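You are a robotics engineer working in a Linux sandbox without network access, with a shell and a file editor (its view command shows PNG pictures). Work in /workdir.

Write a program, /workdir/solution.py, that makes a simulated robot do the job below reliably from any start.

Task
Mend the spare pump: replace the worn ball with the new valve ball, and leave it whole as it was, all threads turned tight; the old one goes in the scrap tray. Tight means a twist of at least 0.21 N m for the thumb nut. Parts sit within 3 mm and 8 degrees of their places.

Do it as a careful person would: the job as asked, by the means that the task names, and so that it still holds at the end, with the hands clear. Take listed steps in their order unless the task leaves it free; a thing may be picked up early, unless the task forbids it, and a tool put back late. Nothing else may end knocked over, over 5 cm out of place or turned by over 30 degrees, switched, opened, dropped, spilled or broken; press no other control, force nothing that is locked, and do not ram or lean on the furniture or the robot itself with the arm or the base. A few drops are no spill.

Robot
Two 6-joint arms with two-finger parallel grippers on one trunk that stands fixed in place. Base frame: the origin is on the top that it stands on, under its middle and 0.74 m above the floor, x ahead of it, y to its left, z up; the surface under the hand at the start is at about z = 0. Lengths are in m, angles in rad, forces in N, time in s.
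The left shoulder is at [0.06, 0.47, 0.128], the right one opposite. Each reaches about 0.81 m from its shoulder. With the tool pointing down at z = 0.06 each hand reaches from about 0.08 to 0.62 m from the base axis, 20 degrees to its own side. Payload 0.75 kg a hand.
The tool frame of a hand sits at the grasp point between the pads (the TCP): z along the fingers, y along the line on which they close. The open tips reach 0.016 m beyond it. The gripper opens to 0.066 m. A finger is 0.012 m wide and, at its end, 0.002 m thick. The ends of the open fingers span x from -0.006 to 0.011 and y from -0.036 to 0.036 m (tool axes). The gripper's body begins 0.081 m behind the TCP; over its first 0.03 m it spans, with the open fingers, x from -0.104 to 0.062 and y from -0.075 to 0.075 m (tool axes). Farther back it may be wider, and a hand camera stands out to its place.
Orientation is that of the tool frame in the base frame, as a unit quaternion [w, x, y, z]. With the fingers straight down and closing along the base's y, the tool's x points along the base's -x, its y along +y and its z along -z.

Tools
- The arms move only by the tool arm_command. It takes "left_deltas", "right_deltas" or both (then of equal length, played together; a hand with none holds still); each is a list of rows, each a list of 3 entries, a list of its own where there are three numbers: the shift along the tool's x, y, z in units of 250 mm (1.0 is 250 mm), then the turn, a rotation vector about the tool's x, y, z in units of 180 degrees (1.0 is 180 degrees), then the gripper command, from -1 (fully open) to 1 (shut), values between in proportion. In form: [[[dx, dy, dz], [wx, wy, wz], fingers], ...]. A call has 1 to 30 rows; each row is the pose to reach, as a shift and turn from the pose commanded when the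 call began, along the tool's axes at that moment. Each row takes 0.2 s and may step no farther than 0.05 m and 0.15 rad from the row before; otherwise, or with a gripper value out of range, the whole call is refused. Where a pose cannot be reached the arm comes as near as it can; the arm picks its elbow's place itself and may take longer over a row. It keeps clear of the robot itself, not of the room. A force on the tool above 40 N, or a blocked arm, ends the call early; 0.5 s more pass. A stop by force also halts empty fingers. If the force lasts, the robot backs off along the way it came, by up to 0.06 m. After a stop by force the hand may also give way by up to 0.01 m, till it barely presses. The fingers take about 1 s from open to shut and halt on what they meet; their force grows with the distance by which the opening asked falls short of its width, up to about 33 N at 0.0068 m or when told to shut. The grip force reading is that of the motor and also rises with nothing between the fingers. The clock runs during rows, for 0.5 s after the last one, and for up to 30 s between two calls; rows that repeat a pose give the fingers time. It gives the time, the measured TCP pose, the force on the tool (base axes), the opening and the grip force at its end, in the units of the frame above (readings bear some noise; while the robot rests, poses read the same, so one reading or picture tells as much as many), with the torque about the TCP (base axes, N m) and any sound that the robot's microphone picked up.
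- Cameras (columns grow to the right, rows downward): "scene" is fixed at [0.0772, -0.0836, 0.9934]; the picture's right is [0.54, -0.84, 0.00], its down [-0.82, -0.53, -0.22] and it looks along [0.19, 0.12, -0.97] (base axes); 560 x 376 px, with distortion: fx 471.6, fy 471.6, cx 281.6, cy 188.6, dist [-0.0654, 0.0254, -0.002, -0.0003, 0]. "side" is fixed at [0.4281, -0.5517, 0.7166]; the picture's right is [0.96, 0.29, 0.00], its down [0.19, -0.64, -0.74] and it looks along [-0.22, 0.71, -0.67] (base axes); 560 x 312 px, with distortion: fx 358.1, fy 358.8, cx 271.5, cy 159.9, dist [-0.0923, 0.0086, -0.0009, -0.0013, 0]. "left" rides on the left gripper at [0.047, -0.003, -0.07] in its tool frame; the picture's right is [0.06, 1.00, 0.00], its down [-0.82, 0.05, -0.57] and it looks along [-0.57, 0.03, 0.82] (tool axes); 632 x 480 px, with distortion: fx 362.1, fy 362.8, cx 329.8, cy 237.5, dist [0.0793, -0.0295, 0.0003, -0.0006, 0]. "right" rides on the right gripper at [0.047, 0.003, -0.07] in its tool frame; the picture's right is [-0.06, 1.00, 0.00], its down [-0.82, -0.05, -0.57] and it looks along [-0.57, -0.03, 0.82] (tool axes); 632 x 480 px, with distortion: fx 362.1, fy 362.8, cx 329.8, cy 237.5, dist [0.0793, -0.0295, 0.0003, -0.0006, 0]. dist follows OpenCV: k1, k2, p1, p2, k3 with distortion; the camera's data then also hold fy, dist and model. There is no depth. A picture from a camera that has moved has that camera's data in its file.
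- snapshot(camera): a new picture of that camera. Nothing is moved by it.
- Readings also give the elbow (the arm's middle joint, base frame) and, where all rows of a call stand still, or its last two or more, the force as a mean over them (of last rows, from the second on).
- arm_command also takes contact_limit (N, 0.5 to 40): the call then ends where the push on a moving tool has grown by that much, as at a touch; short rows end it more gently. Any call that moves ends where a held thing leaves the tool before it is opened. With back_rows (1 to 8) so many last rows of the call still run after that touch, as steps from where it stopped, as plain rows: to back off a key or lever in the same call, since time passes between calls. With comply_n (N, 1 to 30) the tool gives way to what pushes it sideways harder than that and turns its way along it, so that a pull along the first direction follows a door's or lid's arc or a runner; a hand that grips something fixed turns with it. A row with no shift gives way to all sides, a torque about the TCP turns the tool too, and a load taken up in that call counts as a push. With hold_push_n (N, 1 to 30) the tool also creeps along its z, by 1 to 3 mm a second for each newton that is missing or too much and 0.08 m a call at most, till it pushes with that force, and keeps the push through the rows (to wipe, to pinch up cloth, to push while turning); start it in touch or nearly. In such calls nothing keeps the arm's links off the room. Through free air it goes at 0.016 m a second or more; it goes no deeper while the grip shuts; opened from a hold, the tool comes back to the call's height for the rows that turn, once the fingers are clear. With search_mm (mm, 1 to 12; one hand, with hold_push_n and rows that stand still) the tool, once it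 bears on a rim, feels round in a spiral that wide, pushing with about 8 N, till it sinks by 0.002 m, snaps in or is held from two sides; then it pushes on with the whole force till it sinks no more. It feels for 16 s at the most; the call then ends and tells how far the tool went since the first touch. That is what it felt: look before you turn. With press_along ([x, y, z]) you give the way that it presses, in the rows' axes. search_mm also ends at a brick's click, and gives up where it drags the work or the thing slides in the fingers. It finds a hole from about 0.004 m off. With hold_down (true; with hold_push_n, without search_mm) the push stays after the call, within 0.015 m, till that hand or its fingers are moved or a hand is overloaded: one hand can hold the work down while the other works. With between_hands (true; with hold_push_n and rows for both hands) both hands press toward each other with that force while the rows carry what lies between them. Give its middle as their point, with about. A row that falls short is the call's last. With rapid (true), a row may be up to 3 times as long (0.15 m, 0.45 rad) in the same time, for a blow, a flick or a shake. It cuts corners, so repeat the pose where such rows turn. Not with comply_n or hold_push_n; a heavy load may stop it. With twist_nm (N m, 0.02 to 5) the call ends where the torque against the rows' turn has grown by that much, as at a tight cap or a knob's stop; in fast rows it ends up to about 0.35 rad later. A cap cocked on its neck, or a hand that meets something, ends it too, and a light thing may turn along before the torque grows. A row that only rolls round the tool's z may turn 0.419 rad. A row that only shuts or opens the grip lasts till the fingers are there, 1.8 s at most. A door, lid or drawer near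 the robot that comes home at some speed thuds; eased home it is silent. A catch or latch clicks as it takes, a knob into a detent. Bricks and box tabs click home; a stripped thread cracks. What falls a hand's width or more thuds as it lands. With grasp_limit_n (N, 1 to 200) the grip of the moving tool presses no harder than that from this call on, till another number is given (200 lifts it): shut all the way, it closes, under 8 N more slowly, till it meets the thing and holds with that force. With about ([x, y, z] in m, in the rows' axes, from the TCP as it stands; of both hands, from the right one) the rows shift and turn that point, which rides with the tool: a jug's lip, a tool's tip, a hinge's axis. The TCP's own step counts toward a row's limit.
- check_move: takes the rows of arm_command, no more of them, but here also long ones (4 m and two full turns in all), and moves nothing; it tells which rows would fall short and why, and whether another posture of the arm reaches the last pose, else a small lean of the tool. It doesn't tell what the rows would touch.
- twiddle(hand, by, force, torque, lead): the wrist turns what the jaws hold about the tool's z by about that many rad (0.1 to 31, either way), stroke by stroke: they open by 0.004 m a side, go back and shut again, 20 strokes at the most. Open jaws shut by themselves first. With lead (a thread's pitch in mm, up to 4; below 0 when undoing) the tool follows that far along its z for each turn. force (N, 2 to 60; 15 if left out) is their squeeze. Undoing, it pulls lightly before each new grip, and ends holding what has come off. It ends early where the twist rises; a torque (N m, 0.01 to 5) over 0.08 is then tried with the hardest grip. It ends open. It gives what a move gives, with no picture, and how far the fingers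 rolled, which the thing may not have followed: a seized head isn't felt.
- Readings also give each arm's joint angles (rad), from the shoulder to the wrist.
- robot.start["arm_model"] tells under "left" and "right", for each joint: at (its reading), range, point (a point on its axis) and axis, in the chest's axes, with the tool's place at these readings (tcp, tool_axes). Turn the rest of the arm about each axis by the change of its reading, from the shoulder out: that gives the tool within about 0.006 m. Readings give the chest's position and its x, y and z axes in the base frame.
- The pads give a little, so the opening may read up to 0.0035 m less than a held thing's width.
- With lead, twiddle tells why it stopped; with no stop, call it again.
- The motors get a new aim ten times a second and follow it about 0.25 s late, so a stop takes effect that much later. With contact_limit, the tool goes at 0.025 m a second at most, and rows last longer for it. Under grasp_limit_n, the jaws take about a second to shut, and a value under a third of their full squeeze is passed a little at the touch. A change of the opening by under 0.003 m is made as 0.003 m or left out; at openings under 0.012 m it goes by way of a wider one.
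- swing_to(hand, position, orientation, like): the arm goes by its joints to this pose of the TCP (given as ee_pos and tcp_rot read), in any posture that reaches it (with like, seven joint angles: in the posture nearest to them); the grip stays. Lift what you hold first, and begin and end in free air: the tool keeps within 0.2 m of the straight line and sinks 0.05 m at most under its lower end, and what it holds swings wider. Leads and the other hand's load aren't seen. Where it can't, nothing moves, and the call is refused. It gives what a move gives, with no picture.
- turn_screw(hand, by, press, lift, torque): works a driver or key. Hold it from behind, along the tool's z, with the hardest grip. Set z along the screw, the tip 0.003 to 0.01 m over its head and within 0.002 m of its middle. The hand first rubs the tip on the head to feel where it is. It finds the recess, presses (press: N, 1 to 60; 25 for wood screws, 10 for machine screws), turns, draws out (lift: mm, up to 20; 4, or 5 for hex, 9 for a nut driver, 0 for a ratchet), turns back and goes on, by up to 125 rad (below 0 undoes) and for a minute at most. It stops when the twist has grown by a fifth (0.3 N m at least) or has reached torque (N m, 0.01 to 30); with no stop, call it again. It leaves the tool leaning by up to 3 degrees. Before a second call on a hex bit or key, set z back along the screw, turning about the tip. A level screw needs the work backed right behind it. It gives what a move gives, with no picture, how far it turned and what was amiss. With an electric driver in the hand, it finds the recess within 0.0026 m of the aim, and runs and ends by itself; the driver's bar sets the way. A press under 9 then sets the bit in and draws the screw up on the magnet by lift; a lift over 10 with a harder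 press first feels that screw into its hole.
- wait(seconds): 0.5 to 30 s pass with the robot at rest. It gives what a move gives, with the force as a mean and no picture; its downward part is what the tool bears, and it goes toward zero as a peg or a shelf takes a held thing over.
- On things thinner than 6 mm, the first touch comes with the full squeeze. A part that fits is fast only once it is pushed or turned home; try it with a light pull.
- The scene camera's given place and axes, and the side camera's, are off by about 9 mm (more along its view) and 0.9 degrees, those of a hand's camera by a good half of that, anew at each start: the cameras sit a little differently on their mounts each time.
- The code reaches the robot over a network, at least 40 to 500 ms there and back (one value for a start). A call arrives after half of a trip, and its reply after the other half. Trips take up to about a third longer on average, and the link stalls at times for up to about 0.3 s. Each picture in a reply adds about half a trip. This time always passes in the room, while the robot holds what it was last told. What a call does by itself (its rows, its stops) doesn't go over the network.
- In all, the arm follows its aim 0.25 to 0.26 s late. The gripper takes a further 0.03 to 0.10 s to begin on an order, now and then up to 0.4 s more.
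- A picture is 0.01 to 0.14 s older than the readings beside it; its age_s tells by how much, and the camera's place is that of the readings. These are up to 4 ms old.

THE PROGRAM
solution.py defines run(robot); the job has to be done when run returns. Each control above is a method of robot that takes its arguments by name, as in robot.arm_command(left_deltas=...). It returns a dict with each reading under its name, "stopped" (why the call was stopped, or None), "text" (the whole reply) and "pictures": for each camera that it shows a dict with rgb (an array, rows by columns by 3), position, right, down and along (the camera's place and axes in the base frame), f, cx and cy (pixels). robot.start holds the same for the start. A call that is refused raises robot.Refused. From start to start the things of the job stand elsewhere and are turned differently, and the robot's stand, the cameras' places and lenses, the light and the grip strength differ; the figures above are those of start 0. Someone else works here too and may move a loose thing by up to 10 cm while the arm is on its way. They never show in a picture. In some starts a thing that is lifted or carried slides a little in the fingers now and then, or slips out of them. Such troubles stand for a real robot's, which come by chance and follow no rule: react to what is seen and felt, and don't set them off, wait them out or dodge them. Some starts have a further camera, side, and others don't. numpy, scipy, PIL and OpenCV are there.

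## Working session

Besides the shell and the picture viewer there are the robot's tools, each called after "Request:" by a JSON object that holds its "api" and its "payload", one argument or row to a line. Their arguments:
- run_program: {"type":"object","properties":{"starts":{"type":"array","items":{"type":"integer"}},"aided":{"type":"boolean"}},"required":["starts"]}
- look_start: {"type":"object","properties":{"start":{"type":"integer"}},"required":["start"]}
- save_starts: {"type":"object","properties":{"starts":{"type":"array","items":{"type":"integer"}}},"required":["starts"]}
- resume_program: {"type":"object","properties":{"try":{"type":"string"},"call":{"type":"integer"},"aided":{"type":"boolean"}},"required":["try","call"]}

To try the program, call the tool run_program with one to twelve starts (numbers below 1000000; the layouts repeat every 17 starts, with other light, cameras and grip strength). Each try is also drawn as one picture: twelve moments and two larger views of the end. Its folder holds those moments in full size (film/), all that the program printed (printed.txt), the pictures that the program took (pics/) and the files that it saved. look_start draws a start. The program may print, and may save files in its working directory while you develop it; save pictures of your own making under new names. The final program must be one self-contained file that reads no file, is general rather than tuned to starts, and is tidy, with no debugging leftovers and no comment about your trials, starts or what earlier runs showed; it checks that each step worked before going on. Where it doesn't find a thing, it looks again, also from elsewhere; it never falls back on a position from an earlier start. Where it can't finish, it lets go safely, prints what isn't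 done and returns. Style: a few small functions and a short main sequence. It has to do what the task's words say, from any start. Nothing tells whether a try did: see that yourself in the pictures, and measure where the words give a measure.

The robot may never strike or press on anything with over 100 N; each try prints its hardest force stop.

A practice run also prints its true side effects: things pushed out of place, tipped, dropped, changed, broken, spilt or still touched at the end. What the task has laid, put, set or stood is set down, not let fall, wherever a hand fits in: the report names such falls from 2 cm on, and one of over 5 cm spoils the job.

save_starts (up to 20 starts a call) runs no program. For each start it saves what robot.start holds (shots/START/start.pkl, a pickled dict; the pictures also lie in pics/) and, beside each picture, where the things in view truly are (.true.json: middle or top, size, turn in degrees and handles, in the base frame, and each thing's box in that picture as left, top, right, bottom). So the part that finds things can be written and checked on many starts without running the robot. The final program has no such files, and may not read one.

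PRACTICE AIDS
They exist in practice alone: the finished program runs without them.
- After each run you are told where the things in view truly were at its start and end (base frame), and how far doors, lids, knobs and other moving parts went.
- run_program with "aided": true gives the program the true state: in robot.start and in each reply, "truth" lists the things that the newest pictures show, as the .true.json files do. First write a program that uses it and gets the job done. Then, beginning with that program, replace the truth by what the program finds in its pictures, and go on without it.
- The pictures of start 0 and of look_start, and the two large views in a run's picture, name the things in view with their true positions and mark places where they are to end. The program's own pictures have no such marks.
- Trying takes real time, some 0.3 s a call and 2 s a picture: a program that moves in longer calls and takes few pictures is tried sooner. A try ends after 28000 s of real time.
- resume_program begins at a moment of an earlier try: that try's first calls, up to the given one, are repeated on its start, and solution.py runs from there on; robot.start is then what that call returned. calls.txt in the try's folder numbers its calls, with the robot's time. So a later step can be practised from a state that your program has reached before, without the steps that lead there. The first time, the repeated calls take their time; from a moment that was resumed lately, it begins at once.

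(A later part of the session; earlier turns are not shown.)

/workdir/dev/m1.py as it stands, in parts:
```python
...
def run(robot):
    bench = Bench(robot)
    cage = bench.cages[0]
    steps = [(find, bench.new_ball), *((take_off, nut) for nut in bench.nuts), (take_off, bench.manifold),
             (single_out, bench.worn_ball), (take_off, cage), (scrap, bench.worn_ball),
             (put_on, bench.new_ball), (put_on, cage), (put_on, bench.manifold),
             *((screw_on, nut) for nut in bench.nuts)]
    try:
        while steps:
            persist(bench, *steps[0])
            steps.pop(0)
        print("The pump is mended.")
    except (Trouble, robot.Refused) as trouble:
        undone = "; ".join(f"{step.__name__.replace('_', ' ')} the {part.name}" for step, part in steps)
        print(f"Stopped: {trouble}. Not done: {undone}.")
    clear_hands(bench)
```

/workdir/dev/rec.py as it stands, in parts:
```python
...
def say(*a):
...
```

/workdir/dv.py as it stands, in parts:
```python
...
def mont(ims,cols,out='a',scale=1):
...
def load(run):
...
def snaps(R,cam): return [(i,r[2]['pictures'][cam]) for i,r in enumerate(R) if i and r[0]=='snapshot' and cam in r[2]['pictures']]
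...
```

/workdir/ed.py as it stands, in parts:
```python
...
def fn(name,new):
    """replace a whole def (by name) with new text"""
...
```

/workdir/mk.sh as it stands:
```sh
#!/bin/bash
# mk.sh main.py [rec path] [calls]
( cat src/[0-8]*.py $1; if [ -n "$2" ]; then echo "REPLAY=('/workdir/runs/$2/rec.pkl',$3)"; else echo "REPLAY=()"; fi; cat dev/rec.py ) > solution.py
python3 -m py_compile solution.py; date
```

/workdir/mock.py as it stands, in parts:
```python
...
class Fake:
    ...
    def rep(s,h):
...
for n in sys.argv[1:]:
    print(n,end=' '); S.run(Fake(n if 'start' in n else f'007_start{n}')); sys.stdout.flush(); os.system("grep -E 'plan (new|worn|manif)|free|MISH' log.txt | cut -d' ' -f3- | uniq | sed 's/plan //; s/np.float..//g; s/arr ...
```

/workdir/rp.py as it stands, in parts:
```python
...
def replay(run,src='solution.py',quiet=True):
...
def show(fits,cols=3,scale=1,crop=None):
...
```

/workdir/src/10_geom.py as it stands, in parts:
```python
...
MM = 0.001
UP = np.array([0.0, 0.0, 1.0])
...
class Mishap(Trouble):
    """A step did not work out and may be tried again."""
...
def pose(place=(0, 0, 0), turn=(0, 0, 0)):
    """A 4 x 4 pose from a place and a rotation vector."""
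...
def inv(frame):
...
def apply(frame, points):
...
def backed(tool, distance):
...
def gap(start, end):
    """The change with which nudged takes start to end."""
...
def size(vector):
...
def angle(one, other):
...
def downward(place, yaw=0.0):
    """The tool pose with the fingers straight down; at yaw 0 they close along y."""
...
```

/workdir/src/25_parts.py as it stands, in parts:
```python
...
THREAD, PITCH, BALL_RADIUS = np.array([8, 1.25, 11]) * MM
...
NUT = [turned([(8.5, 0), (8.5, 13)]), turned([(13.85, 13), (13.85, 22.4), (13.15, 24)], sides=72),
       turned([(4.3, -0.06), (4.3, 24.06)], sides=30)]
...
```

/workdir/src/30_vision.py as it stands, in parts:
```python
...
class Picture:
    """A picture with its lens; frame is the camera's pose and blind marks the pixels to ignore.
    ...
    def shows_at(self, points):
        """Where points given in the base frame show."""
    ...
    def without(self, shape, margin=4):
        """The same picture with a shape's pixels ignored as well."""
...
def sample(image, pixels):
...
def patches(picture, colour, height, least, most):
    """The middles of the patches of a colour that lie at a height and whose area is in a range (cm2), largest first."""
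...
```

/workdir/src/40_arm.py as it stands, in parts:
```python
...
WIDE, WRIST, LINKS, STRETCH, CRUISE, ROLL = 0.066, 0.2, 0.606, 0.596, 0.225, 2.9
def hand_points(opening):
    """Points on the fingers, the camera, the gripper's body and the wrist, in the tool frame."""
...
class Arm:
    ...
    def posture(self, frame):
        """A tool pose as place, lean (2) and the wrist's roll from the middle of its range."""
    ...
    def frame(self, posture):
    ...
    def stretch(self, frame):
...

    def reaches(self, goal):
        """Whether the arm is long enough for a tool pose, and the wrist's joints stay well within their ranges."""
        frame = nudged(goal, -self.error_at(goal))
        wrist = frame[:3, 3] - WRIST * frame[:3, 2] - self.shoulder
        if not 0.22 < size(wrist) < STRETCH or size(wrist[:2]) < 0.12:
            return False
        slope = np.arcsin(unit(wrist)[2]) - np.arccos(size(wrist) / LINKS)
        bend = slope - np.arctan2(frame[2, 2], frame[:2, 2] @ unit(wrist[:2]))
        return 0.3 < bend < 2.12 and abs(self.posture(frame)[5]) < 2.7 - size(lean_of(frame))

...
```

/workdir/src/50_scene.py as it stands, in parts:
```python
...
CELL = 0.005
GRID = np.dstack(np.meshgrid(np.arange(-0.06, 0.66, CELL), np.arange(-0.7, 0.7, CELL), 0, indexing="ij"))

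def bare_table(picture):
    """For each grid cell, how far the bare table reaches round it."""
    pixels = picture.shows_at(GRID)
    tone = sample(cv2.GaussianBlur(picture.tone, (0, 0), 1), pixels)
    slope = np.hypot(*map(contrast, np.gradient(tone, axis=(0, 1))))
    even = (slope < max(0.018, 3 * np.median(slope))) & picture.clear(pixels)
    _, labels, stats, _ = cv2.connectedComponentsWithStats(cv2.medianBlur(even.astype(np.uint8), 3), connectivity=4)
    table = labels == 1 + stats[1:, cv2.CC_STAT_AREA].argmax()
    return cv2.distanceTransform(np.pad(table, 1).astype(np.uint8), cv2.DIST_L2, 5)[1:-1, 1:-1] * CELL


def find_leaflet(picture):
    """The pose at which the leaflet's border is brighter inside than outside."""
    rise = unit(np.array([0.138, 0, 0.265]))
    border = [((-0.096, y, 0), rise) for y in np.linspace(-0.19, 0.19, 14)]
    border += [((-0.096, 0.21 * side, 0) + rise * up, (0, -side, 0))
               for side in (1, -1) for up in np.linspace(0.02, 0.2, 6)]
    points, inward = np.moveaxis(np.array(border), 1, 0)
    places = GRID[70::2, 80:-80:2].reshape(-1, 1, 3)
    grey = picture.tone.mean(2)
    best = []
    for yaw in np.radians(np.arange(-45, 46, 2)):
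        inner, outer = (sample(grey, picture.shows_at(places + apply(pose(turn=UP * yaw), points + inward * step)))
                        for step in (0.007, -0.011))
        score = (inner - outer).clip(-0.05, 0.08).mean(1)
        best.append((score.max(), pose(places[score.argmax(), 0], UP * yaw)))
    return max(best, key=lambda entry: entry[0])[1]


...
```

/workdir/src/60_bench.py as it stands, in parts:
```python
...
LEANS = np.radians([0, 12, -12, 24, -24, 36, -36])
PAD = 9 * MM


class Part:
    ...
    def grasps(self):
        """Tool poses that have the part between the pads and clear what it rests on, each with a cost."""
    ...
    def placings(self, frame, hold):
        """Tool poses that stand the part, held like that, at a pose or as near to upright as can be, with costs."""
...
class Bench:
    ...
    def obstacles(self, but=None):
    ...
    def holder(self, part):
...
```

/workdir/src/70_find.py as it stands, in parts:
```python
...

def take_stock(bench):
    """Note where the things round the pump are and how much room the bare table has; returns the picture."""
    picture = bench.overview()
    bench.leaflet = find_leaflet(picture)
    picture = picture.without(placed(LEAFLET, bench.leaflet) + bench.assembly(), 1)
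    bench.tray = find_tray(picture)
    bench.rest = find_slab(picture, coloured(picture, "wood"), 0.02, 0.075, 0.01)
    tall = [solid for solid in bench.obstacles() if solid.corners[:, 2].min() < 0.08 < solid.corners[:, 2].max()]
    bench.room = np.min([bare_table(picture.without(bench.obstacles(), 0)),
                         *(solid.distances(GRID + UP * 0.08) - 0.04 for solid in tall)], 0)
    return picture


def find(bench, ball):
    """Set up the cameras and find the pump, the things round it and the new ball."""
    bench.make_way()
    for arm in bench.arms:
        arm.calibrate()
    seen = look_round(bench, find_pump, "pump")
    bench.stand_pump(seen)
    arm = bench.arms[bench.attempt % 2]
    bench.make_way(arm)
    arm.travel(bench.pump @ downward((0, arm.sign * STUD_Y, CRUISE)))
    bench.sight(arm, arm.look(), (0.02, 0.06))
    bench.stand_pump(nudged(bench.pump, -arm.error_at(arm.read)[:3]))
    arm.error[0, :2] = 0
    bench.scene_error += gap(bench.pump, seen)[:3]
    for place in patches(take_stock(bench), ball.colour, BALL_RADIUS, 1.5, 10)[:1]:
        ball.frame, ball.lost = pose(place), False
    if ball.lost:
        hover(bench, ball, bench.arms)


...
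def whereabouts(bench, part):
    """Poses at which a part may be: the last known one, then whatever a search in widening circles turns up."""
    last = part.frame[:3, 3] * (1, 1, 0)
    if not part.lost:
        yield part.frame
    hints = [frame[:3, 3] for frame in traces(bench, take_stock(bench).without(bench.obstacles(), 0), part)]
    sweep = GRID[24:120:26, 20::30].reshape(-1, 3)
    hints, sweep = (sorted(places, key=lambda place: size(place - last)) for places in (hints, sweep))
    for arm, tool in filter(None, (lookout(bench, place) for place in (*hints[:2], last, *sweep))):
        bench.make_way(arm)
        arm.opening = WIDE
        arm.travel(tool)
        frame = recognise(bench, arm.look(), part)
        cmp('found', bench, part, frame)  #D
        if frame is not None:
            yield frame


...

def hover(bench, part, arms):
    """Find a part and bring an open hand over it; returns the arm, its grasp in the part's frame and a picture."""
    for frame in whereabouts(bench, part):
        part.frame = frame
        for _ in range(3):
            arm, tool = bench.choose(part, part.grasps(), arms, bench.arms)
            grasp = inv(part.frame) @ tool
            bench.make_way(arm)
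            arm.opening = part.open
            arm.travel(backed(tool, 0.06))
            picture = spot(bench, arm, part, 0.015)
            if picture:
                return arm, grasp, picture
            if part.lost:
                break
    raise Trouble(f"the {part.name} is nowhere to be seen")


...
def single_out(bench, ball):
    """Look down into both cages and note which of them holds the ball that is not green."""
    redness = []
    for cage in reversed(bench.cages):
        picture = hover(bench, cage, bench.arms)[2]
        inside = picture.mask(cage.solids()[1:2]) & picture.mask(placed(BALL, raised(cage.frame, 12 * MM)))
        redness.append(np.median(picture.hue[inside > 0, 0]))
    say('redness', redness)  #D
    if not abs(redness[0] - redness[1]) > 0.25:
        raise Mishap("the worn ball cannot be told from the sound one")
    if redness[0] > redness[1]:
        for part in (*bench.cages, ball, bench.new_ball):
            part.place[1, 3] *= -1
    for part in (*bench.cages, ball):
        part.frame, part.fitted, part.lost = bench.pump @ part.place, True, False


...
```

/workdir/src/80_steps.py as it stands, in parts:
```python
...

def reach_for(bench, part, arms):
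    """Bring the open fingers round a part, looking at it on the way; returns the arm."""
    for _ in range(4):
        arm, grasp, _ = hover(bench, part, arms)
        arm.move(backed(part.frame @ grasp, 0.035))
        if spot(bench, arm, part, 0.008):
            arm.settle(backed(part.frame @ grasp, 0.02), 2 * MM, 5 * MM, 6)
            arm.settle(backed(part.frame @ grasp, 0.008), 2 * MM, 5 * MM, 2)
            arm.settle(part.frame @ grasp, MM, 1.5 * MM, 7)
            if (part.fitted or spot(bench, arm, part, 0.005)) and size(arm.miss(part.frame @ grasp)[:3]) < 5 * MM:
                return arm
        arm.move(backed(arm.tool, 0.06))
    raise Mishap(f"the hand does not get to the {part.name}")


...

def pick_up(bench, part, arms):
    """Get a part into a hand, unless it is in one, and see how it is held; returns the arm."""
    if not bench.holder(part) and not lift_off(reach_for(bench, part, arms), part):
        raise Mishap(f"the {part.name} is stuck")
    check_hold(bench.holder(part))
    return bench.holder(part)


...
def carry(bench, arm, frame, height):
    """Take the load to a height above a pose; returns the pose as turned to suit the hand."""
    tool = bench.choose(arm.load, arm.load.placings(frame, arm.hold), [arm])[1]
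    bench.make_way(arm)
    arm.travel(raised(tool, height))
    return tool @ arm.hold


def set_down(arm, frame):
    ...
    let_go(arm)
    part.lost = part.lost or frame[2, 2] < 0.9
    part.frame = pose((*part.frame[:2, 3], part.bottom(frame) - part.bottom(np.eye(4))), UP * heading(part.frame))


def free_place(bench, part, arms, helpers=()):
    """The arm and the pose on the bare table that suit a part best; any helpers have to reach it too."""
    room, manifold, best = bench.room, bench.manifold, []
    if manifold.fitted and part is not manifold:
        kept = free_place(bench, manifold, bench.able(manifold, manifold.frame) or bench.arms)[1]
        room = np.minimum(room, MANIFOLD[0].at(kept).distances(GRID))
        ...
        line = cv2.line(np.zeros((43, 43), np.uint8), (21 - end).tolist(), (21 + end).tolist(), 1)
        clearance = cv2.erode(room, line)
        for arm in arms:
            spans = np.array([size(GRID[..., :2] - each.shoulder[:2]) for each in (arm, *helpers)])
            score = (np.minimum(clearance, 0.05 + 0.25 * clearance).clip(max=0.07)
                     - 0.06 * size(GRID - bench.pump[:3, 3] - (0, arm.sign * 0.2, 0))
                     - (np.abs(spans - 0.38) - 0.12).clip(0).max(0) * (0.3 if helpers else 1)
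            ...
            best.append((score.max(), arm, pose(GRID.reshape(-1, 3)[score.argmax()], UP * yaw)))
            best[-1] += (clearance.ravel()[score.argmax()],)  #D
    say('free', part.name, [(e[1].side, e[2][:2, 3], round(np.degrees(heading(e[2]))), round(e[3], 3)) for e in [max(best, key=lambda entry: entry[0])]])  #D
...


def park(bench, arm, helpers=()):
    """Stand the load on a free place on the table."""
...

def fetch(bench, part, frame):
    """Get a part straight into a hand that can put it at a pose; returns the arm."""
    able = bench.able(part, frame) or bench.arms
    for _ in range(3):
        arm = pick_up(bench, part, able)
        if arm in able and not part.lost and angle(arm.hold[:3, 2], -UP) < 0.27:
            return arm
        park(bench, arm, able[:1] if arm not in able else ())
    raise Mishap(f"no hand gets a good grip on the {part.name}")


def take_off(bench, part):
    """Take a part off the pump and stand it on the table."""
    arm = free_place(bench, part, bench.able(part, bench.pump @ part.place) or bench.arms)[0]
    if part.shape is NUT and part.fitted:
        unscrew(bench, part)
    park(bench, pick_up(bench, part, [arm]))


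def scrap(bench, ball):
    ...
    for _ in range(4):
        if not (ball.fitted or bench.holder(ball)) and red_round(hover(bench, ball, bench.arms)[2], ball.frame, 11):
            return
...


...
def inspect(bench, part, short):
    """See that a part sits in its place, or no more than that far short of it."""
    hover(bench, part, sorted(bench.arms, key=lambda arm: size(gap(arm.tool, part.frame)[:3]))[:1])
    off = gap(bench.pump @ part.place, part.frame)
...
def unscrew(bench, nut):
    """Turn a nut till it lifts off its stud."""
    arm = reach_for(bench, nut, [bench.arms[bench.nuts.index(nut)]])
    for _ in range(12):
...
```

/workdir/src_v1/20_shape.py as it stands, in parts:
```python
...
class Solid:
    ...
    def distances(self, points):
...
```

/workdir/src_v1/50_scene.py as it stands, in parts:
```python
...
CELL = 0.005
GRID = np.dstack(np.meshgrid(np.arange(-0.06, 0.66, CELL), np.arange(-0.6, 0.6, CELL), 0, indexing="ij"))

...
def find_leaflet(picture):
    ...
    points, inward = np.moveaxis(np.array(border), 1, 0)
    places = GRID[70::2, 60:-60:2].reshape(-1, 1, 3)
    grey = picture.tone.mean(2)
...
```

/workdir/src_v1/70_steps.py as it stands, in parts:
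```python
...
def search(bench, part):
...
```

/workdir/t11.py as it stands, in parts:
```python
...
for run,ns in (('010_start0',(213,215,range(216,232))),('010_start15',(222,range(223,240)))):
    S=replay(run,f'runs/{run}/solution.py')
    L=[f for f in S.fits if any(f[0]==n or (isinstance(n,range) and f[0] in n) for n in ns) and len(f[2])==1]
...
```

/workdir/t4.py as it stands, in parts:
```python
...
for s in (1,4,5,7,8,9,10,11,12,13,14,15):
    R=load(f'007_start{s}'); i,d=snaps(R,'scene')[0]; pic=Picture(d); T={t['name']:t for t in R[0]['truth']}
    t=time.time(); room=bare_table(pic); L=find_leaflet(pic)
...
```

```bash
cd /workdir && python3 - <<'E'
from ed import *
fn('able','''
    def ways(self, part, options, arms):
        """For (tool pose, cost) options, the (cost, arm, tool pose) within reach; lack of room adds to the cost."""
        ways = [(cost, arm, tool) for tool, cost in options for arm in arms
                if arm.reaches(tool) and arm.reaches(backed(tool, 0.04))]
        if not ways:
            raise Mishap(f"no hand reaches the place for the {part.name}")
        points = np.array([apply(tool, hand_points(part.open)) for _, _, tool in ways])
        room = np.min([solid.distances(points) for solid in self.obstacles(part)], 0)
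        extras = np.sum(np.exp(-room / (7 * MM)) + 10 * (room < MM), 1)
        extras += min(self.attempt, 3) * self.random.random(len(ways))
        return [(cost + extra + arm.strain(backed(tool, part.entry + 0.03)), arm, tool)
                for (cost, arm, tool), extra in zip(ways, extras)]

    def able(self, part, frame):
        """The arms that are best placed to put a part at a pose."""
        ways = self.ways(part, part.placings(frame, inv(downward(UP * (part.waist + PAD)))), self.arms)
        least = min(cost for cost, _, _ in ways)
        return [arm for arm in self.arms if any(other is arm and cost < least + 4 for cost, other, _ in ways)]
''')
fn('choose','''
    def choose(self, part, options, arms, favoured=()):
        """The best arm and tool pose among the options."""
        ways = self.ways(part, options, arms)
        cost, arm, tool = min(ways, key=lambda way: way[0] - 40 * (way[1] in favoured))
        say('plan', part.name, arm.side, round(cost, 1), np.degrees(arm.posture(tool)[3:]).round())  #D
        return arm, tool
''')
rep('''    def reaches(self, goal):''','''    def strain(self, frame):
        """A cost for the wrist's roll and the arm's stretch, steep near its limit."""
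        return 0.3 * abs(self.posture(frame)[5]) + 8 * self.stretch(frame) + 300 * max(0, self.stretch(frame) - 0.58)

    def reaches(self, goal):''')
rep("bench.choose(part, part.grasps(), arms, bench.arms)","bench.choose(part, part.grasps(), bench.arms, arms)")
rep("manifold.frame) or bench.arms)","manifold.frame))")
rep("able = bench.able(part, frame) or bench.arms","able = bench.able(part, frame)")
rep("part.place) or bench.arms)","part.place))")
rep("    part.lost = part.lost or frame[2, 2] < 0.9\n","")
rep('''            score = (np.minimum(clearance, 0.05 + 0.25 * clearance).clip(max=0.07)
                     - 0.06 * size''','''            score = (np.minimum(spare, 0.2 * spare).clip(max=0.006)
                     - 0.07 * size''')
rep("clearance = cv2.erode(room, line)","spare = cv2.erode(room, line) - (0.055 if part is manifold else 0.045)")
rep("(clearance.ravel()","(spare.ravel()")
rep('''    tall = [solid for solid in bench.obstacles() if solid.corners[:, 2].min() < 0.08 < solid.corners[:, 2].max()]
    bench.room = np.min([bare_table(picture.without(bench.obstacles(), 0)),
                         *(solid.distances(GRID + UP * 0.08) - 0.04 for solid in tall)], 0)
''','''    ball = bench.new_ball
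    if ball.lost and not bench.holder(ball):
        for place in patches(picture, ball.colour, BALL_RADIUS, 1.5, 10)[:1]:
            ball.frame, ball.lost = pose(place), False
    tall = [solid for solid in bench.obstacles() if solid.corners[:, 2].min() < 0.08 < solid.corners[:, 2].max()]
    bench.room = np.min([bare_table(picture.without(bench.obstacles(), 0)), size(GRID - ball.frame[:3, 3]) - 0.045,
                         *(solid.distances(GRID + UP * 0.08) - 0.04 for solid in tall)], 0)
''')
rep('''    for place in patches(take_stock(bench), ball.colour, BALL_RADIUS, 1.5, 10)[:1]:
        ball.frame, ball.lost = pose(place), False
''','''    take_stock(bench)
''')
E
./mk.sh dev/m1.py; sed -i "s/| uniq |/| sed 's\/-0\\\\.\/0.\/g' | awk '!s[\$0]++' |/" mock.py; sed -i "s/| sed 's\/-0[^|]*|/|/" mock.py; python3 mock.py 1 4 5 7 8 9 10 11 12 13 14 15 010_start0 | grep -v wall | sed 's/free //g; s/[][(),]//g; s/manifold/M/g; s/right/R/g; s/left/L/g; s/ ball//g'
```

```text
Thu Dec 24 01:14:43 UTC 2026
1 The pump is mended.
M 'R'  0.135 -0.16  0 0.02;L nut 'L' 0.22 0.22 0 0.028;R nut 'R'  0.245 -0.265 0 0.03;M R 6.6  -0. -0. -64.;M R 3.5  0. -0. -76.;cage 'R'  0.28 -0.23 0 -0.006;worn L 11.4 -12. -3. -8.;worn L 9.8  0. 0. 20.;worn L 10.2 -0. -0. 20.;new R 6.5  0. 12. -50.;new R 8.9 -0. 0. -1.;new R 9.2  0. -0. -1.;M R 6.6  0. 0. -64.;
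4 The pump is mended.
M 'L' 0.105 0.18  0 0.002;L nut 'L' 0.305 0.38  0 0.025;R nut 'R'  0.365 -0.09  0 0.02;M L 6.5  0. -0. 70.;M L 3.3  0. 0. 81.;cage 'R'  0.425 -0.255 0 0.03;worn L 9.8 -0. -0. -3.;worn L 9.7 -0. 0. 76.;worn L 10.1  0. -0. 76.;new L 4.9  -0. -0. -38.;new L 9.4  0. 0. -3.;new L 9.8 -0. -0. -3.;M L 3.3 -0. -0. 81.;
5 The pump is mended.
M 'L' 0.3  0.37 15 0.017;L nut 'L' 0.24 0.28 0 0.002;M 'L' 0.31  0.355 15 0.01;R nut 'R'  0.315 -0.04  0 0.021;M L 6.1  0. -0. 74.;M L 3.0  0. -0. 40.;cage 'L' 0.035 0.21  0 0.032;worn L 9.3 -0. -0. 0.;worn L 10.2  0. 0. -18.;worn L 10.6  -0. -0. -18.;new R 2.6  0. -0. -0.;new R 9.2 -0. 0. -1.;new R 9.5  0. -0. -1.;M L 6.0 -0. -0. 74.;
7 The pump is mended.
M 'R'  0.375 -0.47  -75 0.015;L nut 'L' 0.13  0.105 0 0.03;R nut 'R'  0.27  -0.315 0 -0.005;M R 6.3  -0. -0. -64.;M R 3.4  -0. -0. -75.;cage 'R'  0.385 -0.18  0 -0.0;worn L 12.2 -21. -12. 9.;worn L 9.1  0. 0. 27.;worn L 10.4 -0. -0. 42.;new R 3.9  -0. -0. -35.;new R 8.7 -0. 0. -1.;new R 9.0  0. -0. -1.;M R 6.3  0. -0. -64.;
8 The pump is mended.
M 'L' 0.38 0.41 30 0.014;L nut 'L' 0.345 0.155 0 0.005;R nut 'R'  0.195 -0.215 0 0.029;M L 6.4  0. -0. 69.;M L 3.3  0. -0. 41.;cage 'R'  0.11  -0.215 0 0.029;worn L 9.7 -0. -0. -4.;worn L 10.0  0. 0. -9.;worn L 10.4 -0. -0. 6.;new L 5.0 -0. -0. -3.;new L 9.3  0. 0. -4.;new L 9.7 -0. -0. -4.;M L 6.3  0. -0. 69.;
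9 The pump is mended.
M 'L' 0.25  0.265 0 -0.055;L nut 'L' 0.085 0.035 0 -0.019;R nut 'R'  0.15  -0.175 0 0.029;M L 6.0  0. -0. 73.;M L 3.2 -0. 0. 47.;cage 'R'  0.09  -0.155 0 0.008;worn L 9.3 -0. -0. -0.;worn L 10.7 -0. 0. 82.;worn L 11.1  0. -0. 82.;new R 3.9  0. -0. -37.;new R 9.3 -0. 0. -1.;new R 9.6  0. -0. -1.;M L 3.2 -0. -0. 47.;M L 6.0 -0. 0. 73.;
10 The pump is mended.
M 'R'  0.345 -0.435 75 0.003;L nut 'L' 0.24  0.205 0 0.031;R nut 'R'  0.27  -0.265 0 0.011;M R 6.4  -0. -0. -63.;M R 3.2 -0. -0. 68.;cage 'R'  0.28 -0.33 0 -0.0;worn L 12.1 -21. -12. 7.;worn L 9.1  0. 0. -19.;worn L 10.4  -0. -0. -19.;new R 4.6  0. -0. 52.;new R 8.8 -0. 0. -0.;new R 9.1  0. -0. -0.;M R 3.2  0. -0. 68.;M R 6.4  0. -0. -63.;
11 The pump is mended.
M 'R'  0.455 -0.36  0 -0.0;L nut 'L' 0.175 0.22  0 0.03;R nut 'R'  0.26 -0.27 0 0.014;M R 6.4  -0. -0. -64.;M R 3.8  0. -0. -16.;cage 'R'  0.42 -0.16 0 0.015;worn L 12.1 -21. -11. 7.;worn L 10.5  0. -0. -45.;worn L 11.9 -12. 1. 135.;new R 3.8  0. 0. 35.;new R 8.8 -0. 0. -1.;new R 9.1  0. -0. -1.;M R 6.4  0. 0. -64.;
12 The pump is mended.
M 'R'  0.335 -0.48  -45 0.027;L nut 'L' 0.19  0.215 0 0.03;R nut 'R'  0.195 -0.245 0 0.004;M R 6.3  0. -0. -72.;M R 3.0  -0. -0. -43.;cage 'R'  0.32 -0.14 0 0.008;worn L 11.2 -12. -3. 1.;worn L 9.3 -0. 0. 48.;worn L 9.7  0. -0. 48.;new R 5.8  0. -0. -15.;new R 8.6 -0. 0. 5.;new R 9.0  0. -0. 5.;M R 6.3  0. 0. -72.;
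13 The pump is mended.
M 'L' 0.105 0.185 0 -0.002;L nut 'L' 0.32 0.43 0 0.03;R nut 'R'  0.2  -0.18 0 0.03;M L 6.2 -0. -0. 67.;M L 3.4 -0. 0. 81.;cage 'R'  0.11 -0.18 0 0.03;worn L 9.4 -0. -0. -6.;worn L 9.6  0. 0. -32.;worn L 10.0  -0. -0. -32.;new R 9.2 31. 18. 34.;new R 8.4 -0. 0. 4.;new R 9.7  0. -0. 4.;M L 3.4  0. -0. 81.;M L 6.1  0. -0. 67.;
14 The pump is mended.
M 'R'  0.03 -0.2  -15 -0.009;L nut 'L' 0.315 0.21  0 0.031;R nut 'R'  0.18 -0.24 0 -0.006;M R 6.3  -0. -0. -76.;M R 3.3  -0. -0. -111.;cage 'R'  0.355 -0.385 0 0.031;worn L 11.2 -12. -3. 2.;worn L 8.8  0. -0. -28.;worn L 9.2  -0. 0. -28.;new R 4.7  0. -0. 1.;new R 8.5 -0. 0. 1.;new R 8.9  0. -0. 1.;M R 3.1  0. 0. 69.;M R 6.4  -0. 0. 104.;
15 The pump is mended.
M 'L' 0.32  0.435 0 0.03;L nut 'L' 0.245 0.26  0 0.003;M 'L' 0.33 0.44 0 0.03;R nut 'R'  0.13  -0.215 0 0.024;M L 6.3 -0. -0. 77.;M L 2.8 -0. -0. 6.;cage 'R'  0.055 -0.21  0 0.02;worn L 9.6 -0. -0. 3.;worn L 10.3  0. 0. 15.;worn L 10.7 -0. -0. 15.;new L 8.5  6. -23. 71.;new L 8.5 0. 0. 3.;new L 9.6 -0. -0. 3.;M L 2.8  0. -0. 6.;
010_start0 The pump is mended.
M 'L' 0.115 0.18  0 0.005;L nut 'L' 0.295 0.35  0 0.03;R nut 'R'  0.255 -0.225 0 0.03;M L 7.4  0. -0. 65.;M L 3.3  0. -0. 79.;cage 'R'  0.17  -0.225 0 0.03;worn L 11.1 -10. -6. 7.;worn L 11.3 -11. -4. -14.;worn L 11.7 -11. -4. -14.;new L 8.2  -6. 23. -114.;new L 10.0 -10. -6. 7.;new L 11.1 -10. -6. 7.;M L 7.5  0. -0. 65.;
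```

```bash
cd /workdir && cat > t12.py <<'E'
from dv import *
ims=[]
for s in sys.argv[1:]:
    R=load(s if 'start' in s else f'007_start{s}'); i,d=snaps(R,'scene')[0]; pic=Picture(d)
    room=bare_table(pic)
    im=sample(pic.rgb,pic.shows_at(GRID))[...,::-1].astype(np.uint8); im[room>0,0]=255; im=im[::-1,::-1].copy(); cv2.putText(im,s,(2,12),0,.4,(0,0,255)); ims.append(im)
mont(ims,3,scale=1.7)
E
python3 t12.py 1 4 5 7 8 9 10 11 12 13 14 15
```

```text
(no output)
```

View /workdir/view/a.jpg

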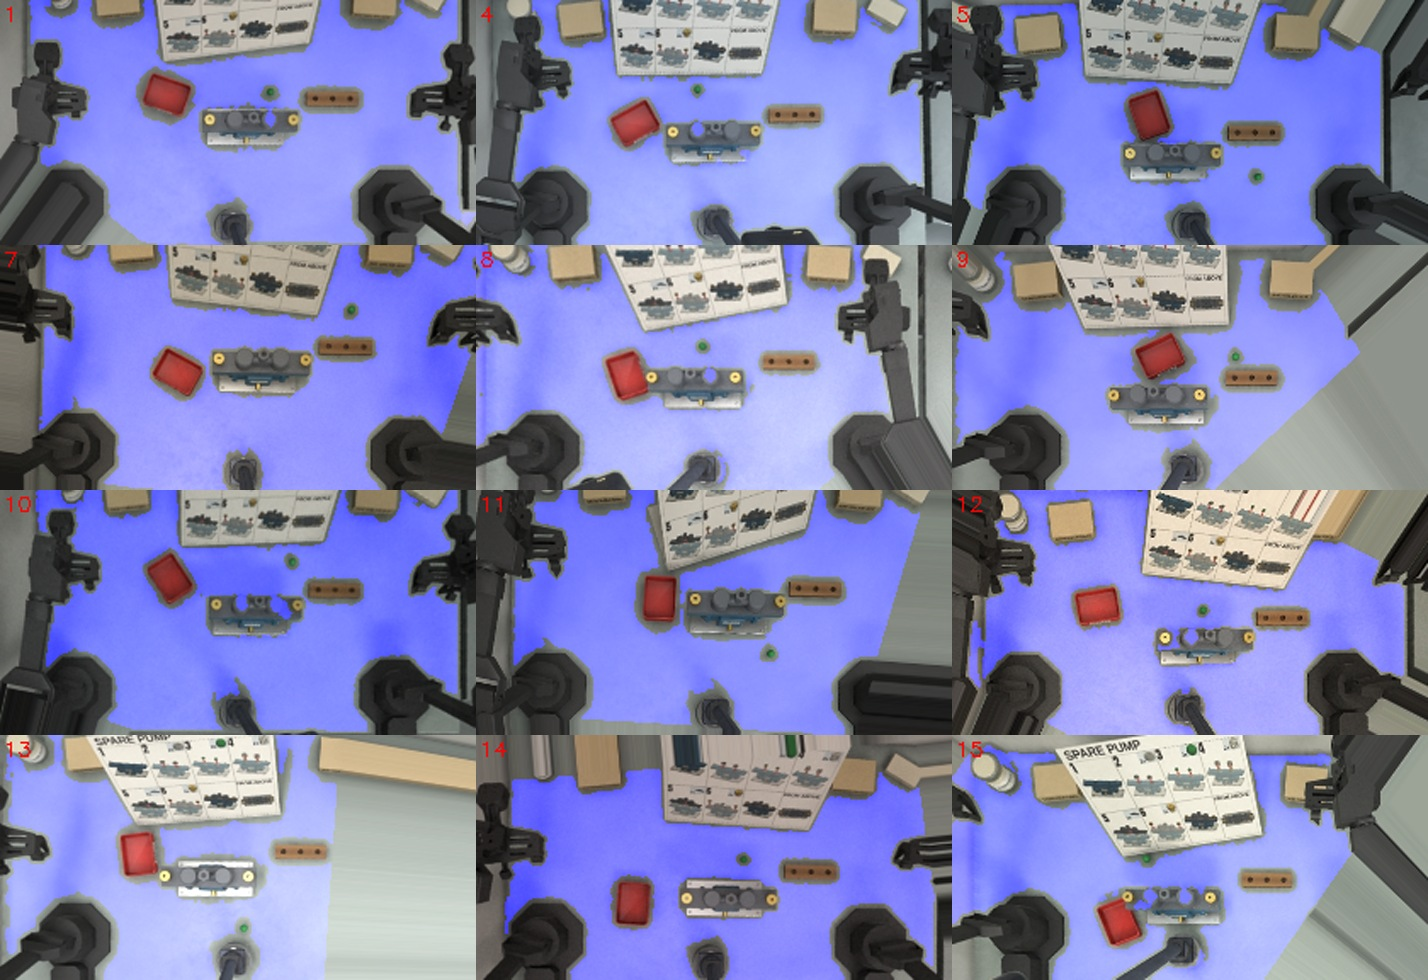

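```bash
cd /workdir && python3 - <<'E'
from ed import *
rep("np.arange(-0.7, 0.7, CELL)","np.arange(-0.6, 0.6, CELL)")
rep("GRID[70::2, 80:-80:2]","GRID[70::2, 60:-60:2]")
rep("GRID[24:120:26, 20::30]","GRID[24:120:26, 20::25]")
rep('''    table = labels == 1 + stats[1:, cv2.CC_STAT_AREA].argmax()
''','''    areas = np.r_[0, stats[1:, cv2.CC_STAT_AREA]]
    table = areas[labels] > areas.max() / 6
''')
rep("np.minimum(spare, 0.2 * spare)","np.minimum(3 * spare, 0.2 * spare)")
E
./mk.sh dev/m1.py; python3 mock.py 1 7 9 14 | grep -v wall | sed 's/free //g; s/[][(),]//g; s/manifold/M/g; s/right/R/g; s/left/L/g; s/ ball//g' | cut -c1-200
```

```text
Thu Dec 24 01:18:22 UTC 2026
1 The pump is mended.
M 'R'  0.135 -0.16  0 0.02;L nut 'L' 0.215 0.225 0 0.031;R nut 'R'  0.245 -0.265 0 0.03;M R 6.6  -0. -0. -64.;M R 3.5  0. 0. -76.;cage 'R'  0.47  -0.325 0 0.03;worn L 11.4 -12. -3. -8.;worn L 9.8  0. 
7 The pump is mended.
M 'R'  0.375 -0.47  -75 0.015;L nut 'L' 0.13 0.11 0 0.03;R nut 'R'  0.385 -0.18  0 -0.0;M R 6.3  -0. -0. -64.;M R 3.4  -0. -0. -75.;cage 'R'  0.395 -0.125 0 -0.0;worn L 12.2 -21. -12. 9.;worn L 9.1  0
9 The pump is mended.
M 'L' 0.33  0.315 -15 -0.001;L nut 'L' 0.405 0.49  0 0.013;R nut 'R'  0.15  -0.175 0 0.029;M L 6.0  0. -0. 73.;M L 3.1 -0. -0. 15.;cage 'R'  0.09  -0.155 0 0.008;worn L 9.3 -0. -0. -0.;worn L 10.7 -0.
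14 The pump is mended.
M 'R'  0.35 -0.48 60 -0.0;L nut 'L' 0.315 0.21  0 0.03;R nut 'R'  0.03 -0.21 0 0.032;M R 6.3  -0. -0. -76.;M R 3.2  0. -0. 62.;cage 'R'  0.04 -0.13 0 0.024;worn L 11.2 -12. -3. 2.;worn L 8.8  0. -0. -
```

```bash
cd /workdir && python3 - <<'E'
from ed import *
fn('able','''
    def prices(self, part, frame):
        """What it costs each arm to put a part at a pose, more than it costs the better one."""
        ways = self.ways(part, part.placings(frame, inv(downward(UP * (part.waist + PAD)))), self.arms)
        costs = {arm: min([way[0] for way in ways if way[1] is arm], default=np.inf) for arm in self.arms}
        return {arm: min(cost - min(costs.values()), DEAR) for arm, cost in costs.items()}
''')
fn('choose','''
    def choose(self, part, options, prices):
        """The best arm and tool pose among the options; prices tells which arms may serve, and at what cost."""
        cost, arm, tool = min(self.ways(part, options, prices), key=lambda way: way[0] + prices[way[1]])
        say('plan', part.name, arm.side, round(cost, 1), np.degrees(arm.posture(tool)[3:]).round())  #D
        return arm, tool

    def favour(self, *arms):
        return {arm: 0 if arm in arms else DEAR for arm in self.arms}
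''')
rep("PAD = 9 * MM\n","PAD, DEAR = 9 * MM, 30\n")
rep("bench.choose(part, part.grasps(), bench.arms, arms)","bench.choose(part, part.grasps(), prices or bench.favour())")
rep("def hover(bench, part, arms):","def hover(bench, part, prices=None):")
rep("hover(bench, ball, bench.arms)\n","hover(bench, ball)\n")
rep("hover(bench, ball, bench.arms)[2]","hover(bench, ball)[2]")
rep("hover(bench, cage, bench.arms)","hover(bench, cage)")
rep("def reach_for(bench, part, arms):","def reach_for(bench, part, prices):")
rep("hover(bench, part, arms)","hover(bench, part, prices)")
rep("def pick_up(bench, part, arms):","def pick_up(bench, part, prices):")
rep("reach_for(bench, part, arms), part)","reach_for(bench, part, prices), part)")
rep("arm.hold), [arm])[1]","arm.hold), {arm: 0})[1]")
rep("reach_for(bench, nut, [bench.arms[bench.nuts.index(nut)]])","reach_for(bench, nut, bench.favour(bench.arms[bench.nuts.index(nut)]))",2)
rep("sorted(bench.arms, key=lambda arm: size(gap(arm.tool, part.frame)[:3]))[:1])","bench.favour(min(bench.arms, key=lambda arm: size(gap(arm.tool, part.frame)[:3]))))")
fn('fetch','''
def fetch(bench, part, frame):
    """Get a part straight into a hand that can put it at a pose; returns the arm."""
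    prices = bench.prices(part, frame)
    for _ in range(3):
        arm = pick_up(bench, part, prices)
        if prices[arm] < DEAR and not part.lost and angle(arm.hold[:3, 2], -UP) < 0.27:
            return arm
        park(bench, arm, bench.arms if prices[arm] >= DEAR else ())
    raise Mishap(f"no hand gets a good grip on the {part.name}")
''')
fn('take_off','''
def take_off(bench, part):
    """Take a part off the pump and stand it on the table."""
    if part.shape is NUT and part.fitted:
        unscrew(bench, part)
    park(bench, pick_up(bench, part, bench.favour(free_place(bench, part)[0])))
''')
rep("def free_place(bench, part, arms, helpers=()):","def free_place(bench, part, arms=None, helpers=()):")
rep("kept = free_place(bench, manifold, bench.able(manifold, manifold.frame))[1]","kept = free_place(bench, manifold)[1]")
rep('''    room, manifold, best = bench.room, bench.manifold, []
''','''    arms = arms or [arm for arm, price in bench.prices(part, bench.pump @ part.place).items() if price < 3]
    room, manifold, best = bench.room, bench.manifold, []
''')
rep('''        if not 0.22 < size(wrist) < STRETCH or size(wrist[:2]) < 0.12:
''','''        mast = size(np.linspace(self.shoulder, self.shoulder + wrist, 20)[:, :2]).min()
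        if not 0.22 < size(wrist) < STRETCH or size(wrist[:2]) < 0.12 or mast < 0.075:
''')
rep('''"""Whether the arm is long enough for a tool pose, and the wrist's joints stay well within their ranges."""''','''"""Whether the arm gets to a tool pose clear of the mast and with its wrist well within its range."""''')
E
./mk.sh dev/m1.py; python3 mock.py 13 15 010_start0 | grep -v wall | sed 's/free //g; s/[][(),]//g; s/manifold/M/g; s/right/R/g; s/left/L/g; s/ ball//g'
```

```text
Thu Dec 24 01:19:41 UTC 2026
13 The pump is mended.
M 'L' 0.05  0.195 30 0.005;L nut 'L' 0.32 0.43 0 0.03;R nut 'R'  0.2  -0.18 0 0.03;M L 6.2 -0. -0. 67.;M L 3.4  -0. 0. 122.;cage 'R'  0.11 -0.18 0 0.03;worn L 9.4 -0. -0. -6.;worn L 9.6  0. 0. -32.;worn L 10.0  -0. -0. -32.;new R 9.2 31. 18. 34.;new R 8.4 -0. 0. 4.;new R 9.7  0. -0. 4.;M L 3.1  -0. 0. -58.;M L 6.4  -0. 0. -113.;
15 The pump is mended.
M 'L' 0.315 0.415 -30 0.033;L nut 'L' 0.235 0.255 0 0.005;M 'L' 0.315 0.42  0 0.016;R nut 'R'  0.13  -0.215 0 0.024;M L 6.3 -0. -0. 77.;M L 2.7 -0. -0. 11.;cage 'R'  0.055 -0.21  0 0.02;worn L 9.6 -0. -0. 3.;worn L 10.3  0. 0. 15.;worn L 10.7 -0. -0. 15.;new L 8.5  6. -23. 71.;new L 8.5 0. 0. 3.;new L 9.6 -0. -0. 3.;M L 2.7  0. -0. 11.;
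010_start0 The pump is mended.
M 'L' 0.12  0.185 0 -0.0;L nut 'L' 0.295 0.35  0 0.03;R nut 'R'  0.255 -0.225 0 0.03;M L 7.4  0. -0. 65.;M L 3.3  0. 0. 78.;cage 'R'  0.17  -0.225 0 0.03;worn L 11.1 -10. -6. 7.;worn L 11.3 -11. -4. -14.;worn L 11.7 -11. -4. -14.;new L 8.2  -6. 23. -114.;new L 10.0 -10. -6. 7.;new L 11.1 -10. -6. 7.;M L 3.3  0. -0. 78.;M L 7.5  0. -0. 65.;
```

Request:
{"api": "run_program", "payload": {
  "starts": [5,13,1,7],
  "aided": true
}}

```text
start 5: the program ran to its end; ended at 736 s after 546 calls; force stops 0; side effects: none; picture: runs/012_start5/film.png
truly, at the start (base frame, m): valve ball middle [0.137, -0.198, 0.011], turned -30.0 degrees; manifold middle [0.185, 0.06, 0.122], turned -90.0 degrees; thumb nut middle [0.185, 0.17, 0.11], turned -90.0 degrees; thumb nut middle [0.185, -0.05, 0.11], turned -90.0 degrees; pump scrap top [0.313, 0.113, 0.004], turned 19.0 degrees; scrap tray middle [0.313, 0.113, 0.015], turned 19.0 degrees; ball rest middle [0.265, -0.19, 0.006], turned -90.0 degrees; leaflet middle [0.517, 0.079, 0.133], turned -94.0 degrees; sealed spares carton middle [0.545, -0.305, 0.015], turned -94.0 degrees
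truly, at the end (base frame, m): valve ball middle [0.185, 0.015, 0.108], turned -29.0 degrees; manifold middle [0.185, 0.059, 0.122], turned -90.0 degrees; thumb nut middle [0.185, 0.17, 0.11], turned -159.0 degrees; thumb nut middle [0.185, -0.05, 0.11], turned -111.0 degrees; worn ball middle [0.316, 0.117, 0.015], turned -87.0 degrees; pump scrap top [0.314, 0.113, 0.004], turned 19.0 degrees; ball rest middle [0.265, -0.19, 0.006], turned -90.0 degrees; sealed spares carton middle [0.545, 0.425, 0.015], turned -84.0 degrees; sealed spares carton middle [0.545, -0.305, 0.015], turned -94.0 degrees; painted swatch middle [0.565, -0.46, 0.009], turned -120.0 degrees; sealed lacquer tin middle [0.555, 0.59, 0.039], turned -45.0 degrees; scrap tray middle [0.314, 0.113, 0.015], turned 19.0 degrees; sealed lacquer tin middle [0.555, -0.69, 0.039], turned -113.0 degrees
The pump is mended.
wall 979 cpu 26 01:37:20

start 13: the program ran to its end; ended at 665 s after 548 calls; force stops 0; side effects: none; picture: runs/012_start13/film.png
truly, at the start (base frame, m): valve ball middle [0.09, -0.025, 0.011], turned 23.0 degrees; manifold middle [0.235, 0.06, 0.122], turned -90.0 degrees; thumb nut middle [0.235, 0.17, 0.11], turned -90.0 degrees; thumb nut middle [0.235, -0.05, 0.11], turned -90.0 degrees; pump scrap top [0.304, 0.279, 0.004], turned 7.0 degrees; scrap tray middle [0.304, 0.279, 0.015], turned 7.0 degrees; leaflet middle [0.503, 0.088, 0.133], turned -85.0 degrees; ball rest middle [0.315, -0.19, 0.006], turned -90.0 degrees; painted swatch middle [0.615, -0.46, 0.009], turned -120.0 degrees
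truly, at the end (base frame, m): valve ball middle [0.234, 0.015, 0.108], turned -19.0 degrees; manifold middle [0.235, 0.059, 0.122], turned -91.0 degrees; thumb nut middle [0.235, 0.17, 0.11], turned -141.0 degrees; thumb nut middle [0.235, -0.05, 0.11], turned -104.0 degrees; worn ball middle [0.308, 0.285, 0.015], turned -83.0 degrees; pump scrap top [0.304, 0.279, 0.004], turned 7.0 degrees; scrap tray middle [0.304, 0.279, 0.015], turned 7.0 degrees; ball rest middle [0.315, -0.19, 0.006], turned -90.0 degrees; sealed spares carton middle [0.595, 0.425, 0.015], turned -84.0 degrees; sealed spares carton middle [0.595, -0.305, 0.015], turned -94.0 degrees; painted swatch middle [0.615, -0.46, 0.009], turned -120.0 degrees; sealed lacquer tin middle [0.605, 0.59, 0.039], turned -45.0 degrees; leaflet middle [0.503, 0.088, 0.133], turned -85.0 degrees
The pump is mended.
wall 906 cpu 26 01:36:07

start 1: the program ran to its end; ended at 685 s after 545 calls; force stops 0; side effects: none; picture: runs/012_start1/film.png
truly, at the start (base frame, m): valve ball middle [0.384, -0.111, 0.011], turned 86.0 degrees; manifold middle [0.285, -0.04, 0.122], turned -90.0 degrees; thumb nut middle [0.285, 0.07, 0.11], turned -90.0 degrees; thumb nut middle [0.285, -0.15, 0.11], turned -90.0 degrees; pump scrap top [0.372, 0.185, 0.004], turned -109.0 degrees; ball rest middle [0.365, -0.29, 0.006], turned -90.0 degrees; scrap tray middle [0.372, 0.185, 0.015], turned -109.0 degrees; leaflet middle [0.595, -0.002, 0.133], turned -83.0 degrees
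truly, at the end (base frame, m): valve ball middle [0.285, -0.085, 0.108], turned 147.0 degrees; manifold middle [0.286, -0.039, 0.122], turned -90.0 degrees; thumb nut middle [0.285, 0.07, 0.11], turned -141.0 degrees; thumb nut middle [0.285, -0.15, 0.11], turned -101.0 degrees; worn ball middle [0.376, 0.189, 0.015], turned -52.0 degrees; pump scrap top [0.373, 0.184, 0.004], turned -109.0 degrees; ball rest middle [0.365, -0.29, 0.006], turned -90.0 degrees; scrap tray middle [0.373, 0.184, 0.015], turned -109.0 degrees; sealed spares carton middle [0.645, -0.405, 0.015], turned -94.0 degrees; sealed lacquer tin middle [0.655, 0.49, 0.039], turned -45.0 degrees
The pump is mended.
wall 918 cpu 25 01:36:16

start 7: the program ran to its end; ended at 892 s after 563 calls; force stops 0; side effects: none; picture: runs/012_start7/film.png
truly, at the start (base frame, m): valve ball middle [0.472, -0.304, 0.011], turned -47.0 degrees; manifold middle [0.285, -0.04, 0.122], turned -90.0 degrees; thumb nut middle [0.285, 0.07, 0.11], turned -90.0 degrees; thumb nut middle [0.285, -0.15, 0.11], turned -90.0 degrees; pump scrap top [0.282, 0.188, 0.004], turned -118.0 degrees; scrap tray middle [0.282, 0.188, 0.015], turned -118.0 degrees; ball rest middle [0.365, -0.29, 0.006], turned -90.0 degrees; leaflet middle [0.575, -0.008, 0.133], turned -96.0 degrees
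truly, at the end (base frame, m): valve ball middle [0.285, -0.085, 0.108], turned 43.0 degrees; manifold middle [0.286, -0.039, 0.122], turned -90.0 degrees; thumb nut middle [0.285, 0.07, 0.11], turned -141.0 degrees; thumb nut middle [0.285, -0.15, 0.11], turned -97.0 degrees; worn ball middle [0.286, 0.189, 0.015], turned -62.0 degrees; pump scrap top [0.282, 0.187, 0.004], turned -118.0 degrees; ball rest middle [0.365, -0.29, 0.006], turned -90.0 degrees; scrap tray middle [0.282, 0.187, 0.015], turned -118.0 degrees; sealed spares carton middle [0.645, -0.405, 0.015], turned -94.0 degrees; sealed lacquer tin middle [0.655, 0.49, 0.039], turned -45.0 degrees
The pump is mended.
wall 1099 cpu 28 01:39:20
```

```bash
cd /workdir && cat > sm.sh <<'E'
#!/bin/bash
# summary of runs
for r in "$@"; do echo "== $r"; python3 - $r <<'P'
import re,sys,numpy as np
L=open(sys.argv[1]+'/log.txt').read().split('\n'); fits=[];mf=(0,'')
for l in L:
    w=l.split()
    if len(w)<3: continue
    t=re.sub(r'\s+',' ',w[0]+' '+' '.join(w[2:])).replace('[ ','[')
    m=re.search(r' f (-?\d+),(-?\d+),(-?\d+)',l)
    if m: mf=max(mf,(round(np.linalg.norm(list(map(int,m.groups())))),t[:110]))
    if w[2]=='fit': fits.append((w[0],int(w[3]),float(w[4])))
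    elif w[2]=='hold':
        d=np.array(w[3].split(','),float); a=np.array(w[4].split(','),float)
        if np.linalg.norm(d)>3.5 or np.linalg.norm(a)>3: print(t[:60])
    elif w[2] in('tight','MISHAP','stuck','found','recognised','redness','red','Traceback'): print(t[:150])
    elif w[2] in('arm_command','swing_to') and not re.search("torque grew|N.\\]$",l): print(t[:260])
best={}
for n,k,s in fits: best[n,k]=max(best.get((n,k),0),s)
print('low fits',[(n,k,s) for (n,k),s in best.items() if s<.76][:14]); print('max force',mf)
P
done
E
chmod +x sm.sh; ./sm.sh runs/012*
```

```text
== runs/012_start1
#181 redness [np.float32(-0.5696949), np.float32(0.38930607)]
#231 red 9639 1.0
#244 red 2254 1.0
#441 tight [0. 0.31 0.32 0.37 0.35]
#475 stuck right nut [0.6 -109.4 112.8] tilt [-1.1 -1.4] yaw -134.9 true [1. -109. 125.] 3
#476 arm_command ['the right tool went since the first touch: [-0.0005, -0.0003, -0.0062]', 'stopped in row 5 (right hand): it sank and bears again, or is held from two sides; the commanded pose is now the measured one']
#477 stuck right nut [-0. -110.2 106.1] tilt [-0.4 0.9] yaw -134.9 true [1. -109. 118.] 5
#539 tight [0. 0.33 0.3 0.3 0.29 0.23 0.21 0.2 0.16 0.13 0.19 0.22 0.29 0.35 0.42]
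low fits [('#318', 13, 0.75), ('#460', 23, 0.72), ('#475', 3, 0.68), ('#477', 3, 0.71), ('#482', 26, 0.73), ('#484', 26, 0.74), ('#486', 26, 0.75)]
max force (17, '#118 lift 0.1,0.1,-0.2 0.3,-0.3,0.0 r z130.2 lag -0,-2,-16 f 2,3,-17 tq 0.04 w 26.4')
== runs/012_start13
#180 redness [np.float32(-0.5774995), np.float32(0.38449848)]
#237 red 9779 1.0
#249 red 2352 1.0
#453 tight [0. 0.26 0.3 0.33 0.37 0.41]
#542 tight [0. 0.27 0.26 0.35 0.39]
low fits [('#164', 7, 0.74), ('#235', 1, 0.75), ('#335', 7, 0.73), ('#337', 7, 0.72), ('#395', 20, 0.75), ('#495', 26, 0.75)]
max force (19, '#138 lower -0.7,-1.2,-25.4 -0.2,0.2,0.1 r z23.1 lag -1,-2,2 f -2,-5,18 tq 0.02 w 26.3')
== runs/012_start5
#179 redness [np.float32(-0.61218214), np.float32(0.38305962)]
#227 red 9745 1.0
#239 red 2212 1.0
#383 stuck left nut [-0.1 110.3 113.3] tilt [1.1 -2.5] yaw -179.8 true [0. 108. 125.] 2
#384 arm_command ['the left tool went since the first touch: [-0.0004, 0.0015, -0.0071]', 'stopped in row 5 (left hand): it sank and bears again, or is held from two sides; the commanded pose is now the measured one']
#385 stuck left nut [0.1 111.8 106. ] tilt [-0.4 -0.8] yaw -179.5 true [0. 110. 118.] 0
#446 tight [0. 0.29 0.27 0.3 0.22 0.21 0.2 0.1 0.14 0.19 0.27 0.27 0.35 0.4 ]
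#540 tight [0. 0.24 0.29 0.27 0.18 0.2 0.13 0.11 0.18 0.27 0.32 0.37 0.39]
low fits [('#285', 2, 0.74), ('#454', 3, 0.73)]
max force (18, '#169 lower -0.7,0.1,-24.2 0.0,0.1,-0.2 l z64.0 lag 1,1,1 f -3,1,18 tq -0.04 w 29.3')
== runs/012_start7
#184 redness [np.float32(-0.6738844), np.float32(0.42031288)]
#237 red 10211 1.0
#250 red 2156 1.0
#455 tight [0. 0.27 0.33 0.32 0.4 ]
#557 tight [0. 0.23 0.21 0.2 0.16 0.11 0.15 0.21 0.27 0.3 0.32 0.33 0.36 0.41]
low fits [('#74', 3, 0.74), ('#341', 13, 0.73), ('#407', 23, 0.75), ('#409', 23, 0.73), ('#463', 3, 0.73), ('#501', 3, 0.7), ('#503', 3, 0.69), ('#505', 26, 0.75), ('#561', 26, 0.69)]
max force (18, '#173 lower -1.3,0.6,-23.7 0.1,0.1,-0.1 r z64.7 lag -1,-0,3 f -4,-1,18 tq -0.01 w 29.3')
```

```bash
cd /workdir && cat > t13.py <<'E'
from rp import *
fits=[]
for a in sys.argv[1:]:
    run,ns=a.split(':'); S=replay(run,f'runs/{run}/solution.py')
    for nk in ns.split(','):
        n,k=map(int,nk.split('/')); fits.append(max([f for f in S.fits if f[0]==n and len(f[2])==k],key=lambda f:f[4]))
show(fits,3,.8)
E
python3 t13.py 012_start7:341/13,503/3,561/26 012_start1:460/23,475/3 012_start13:337/7
```

```text
(no output)
```

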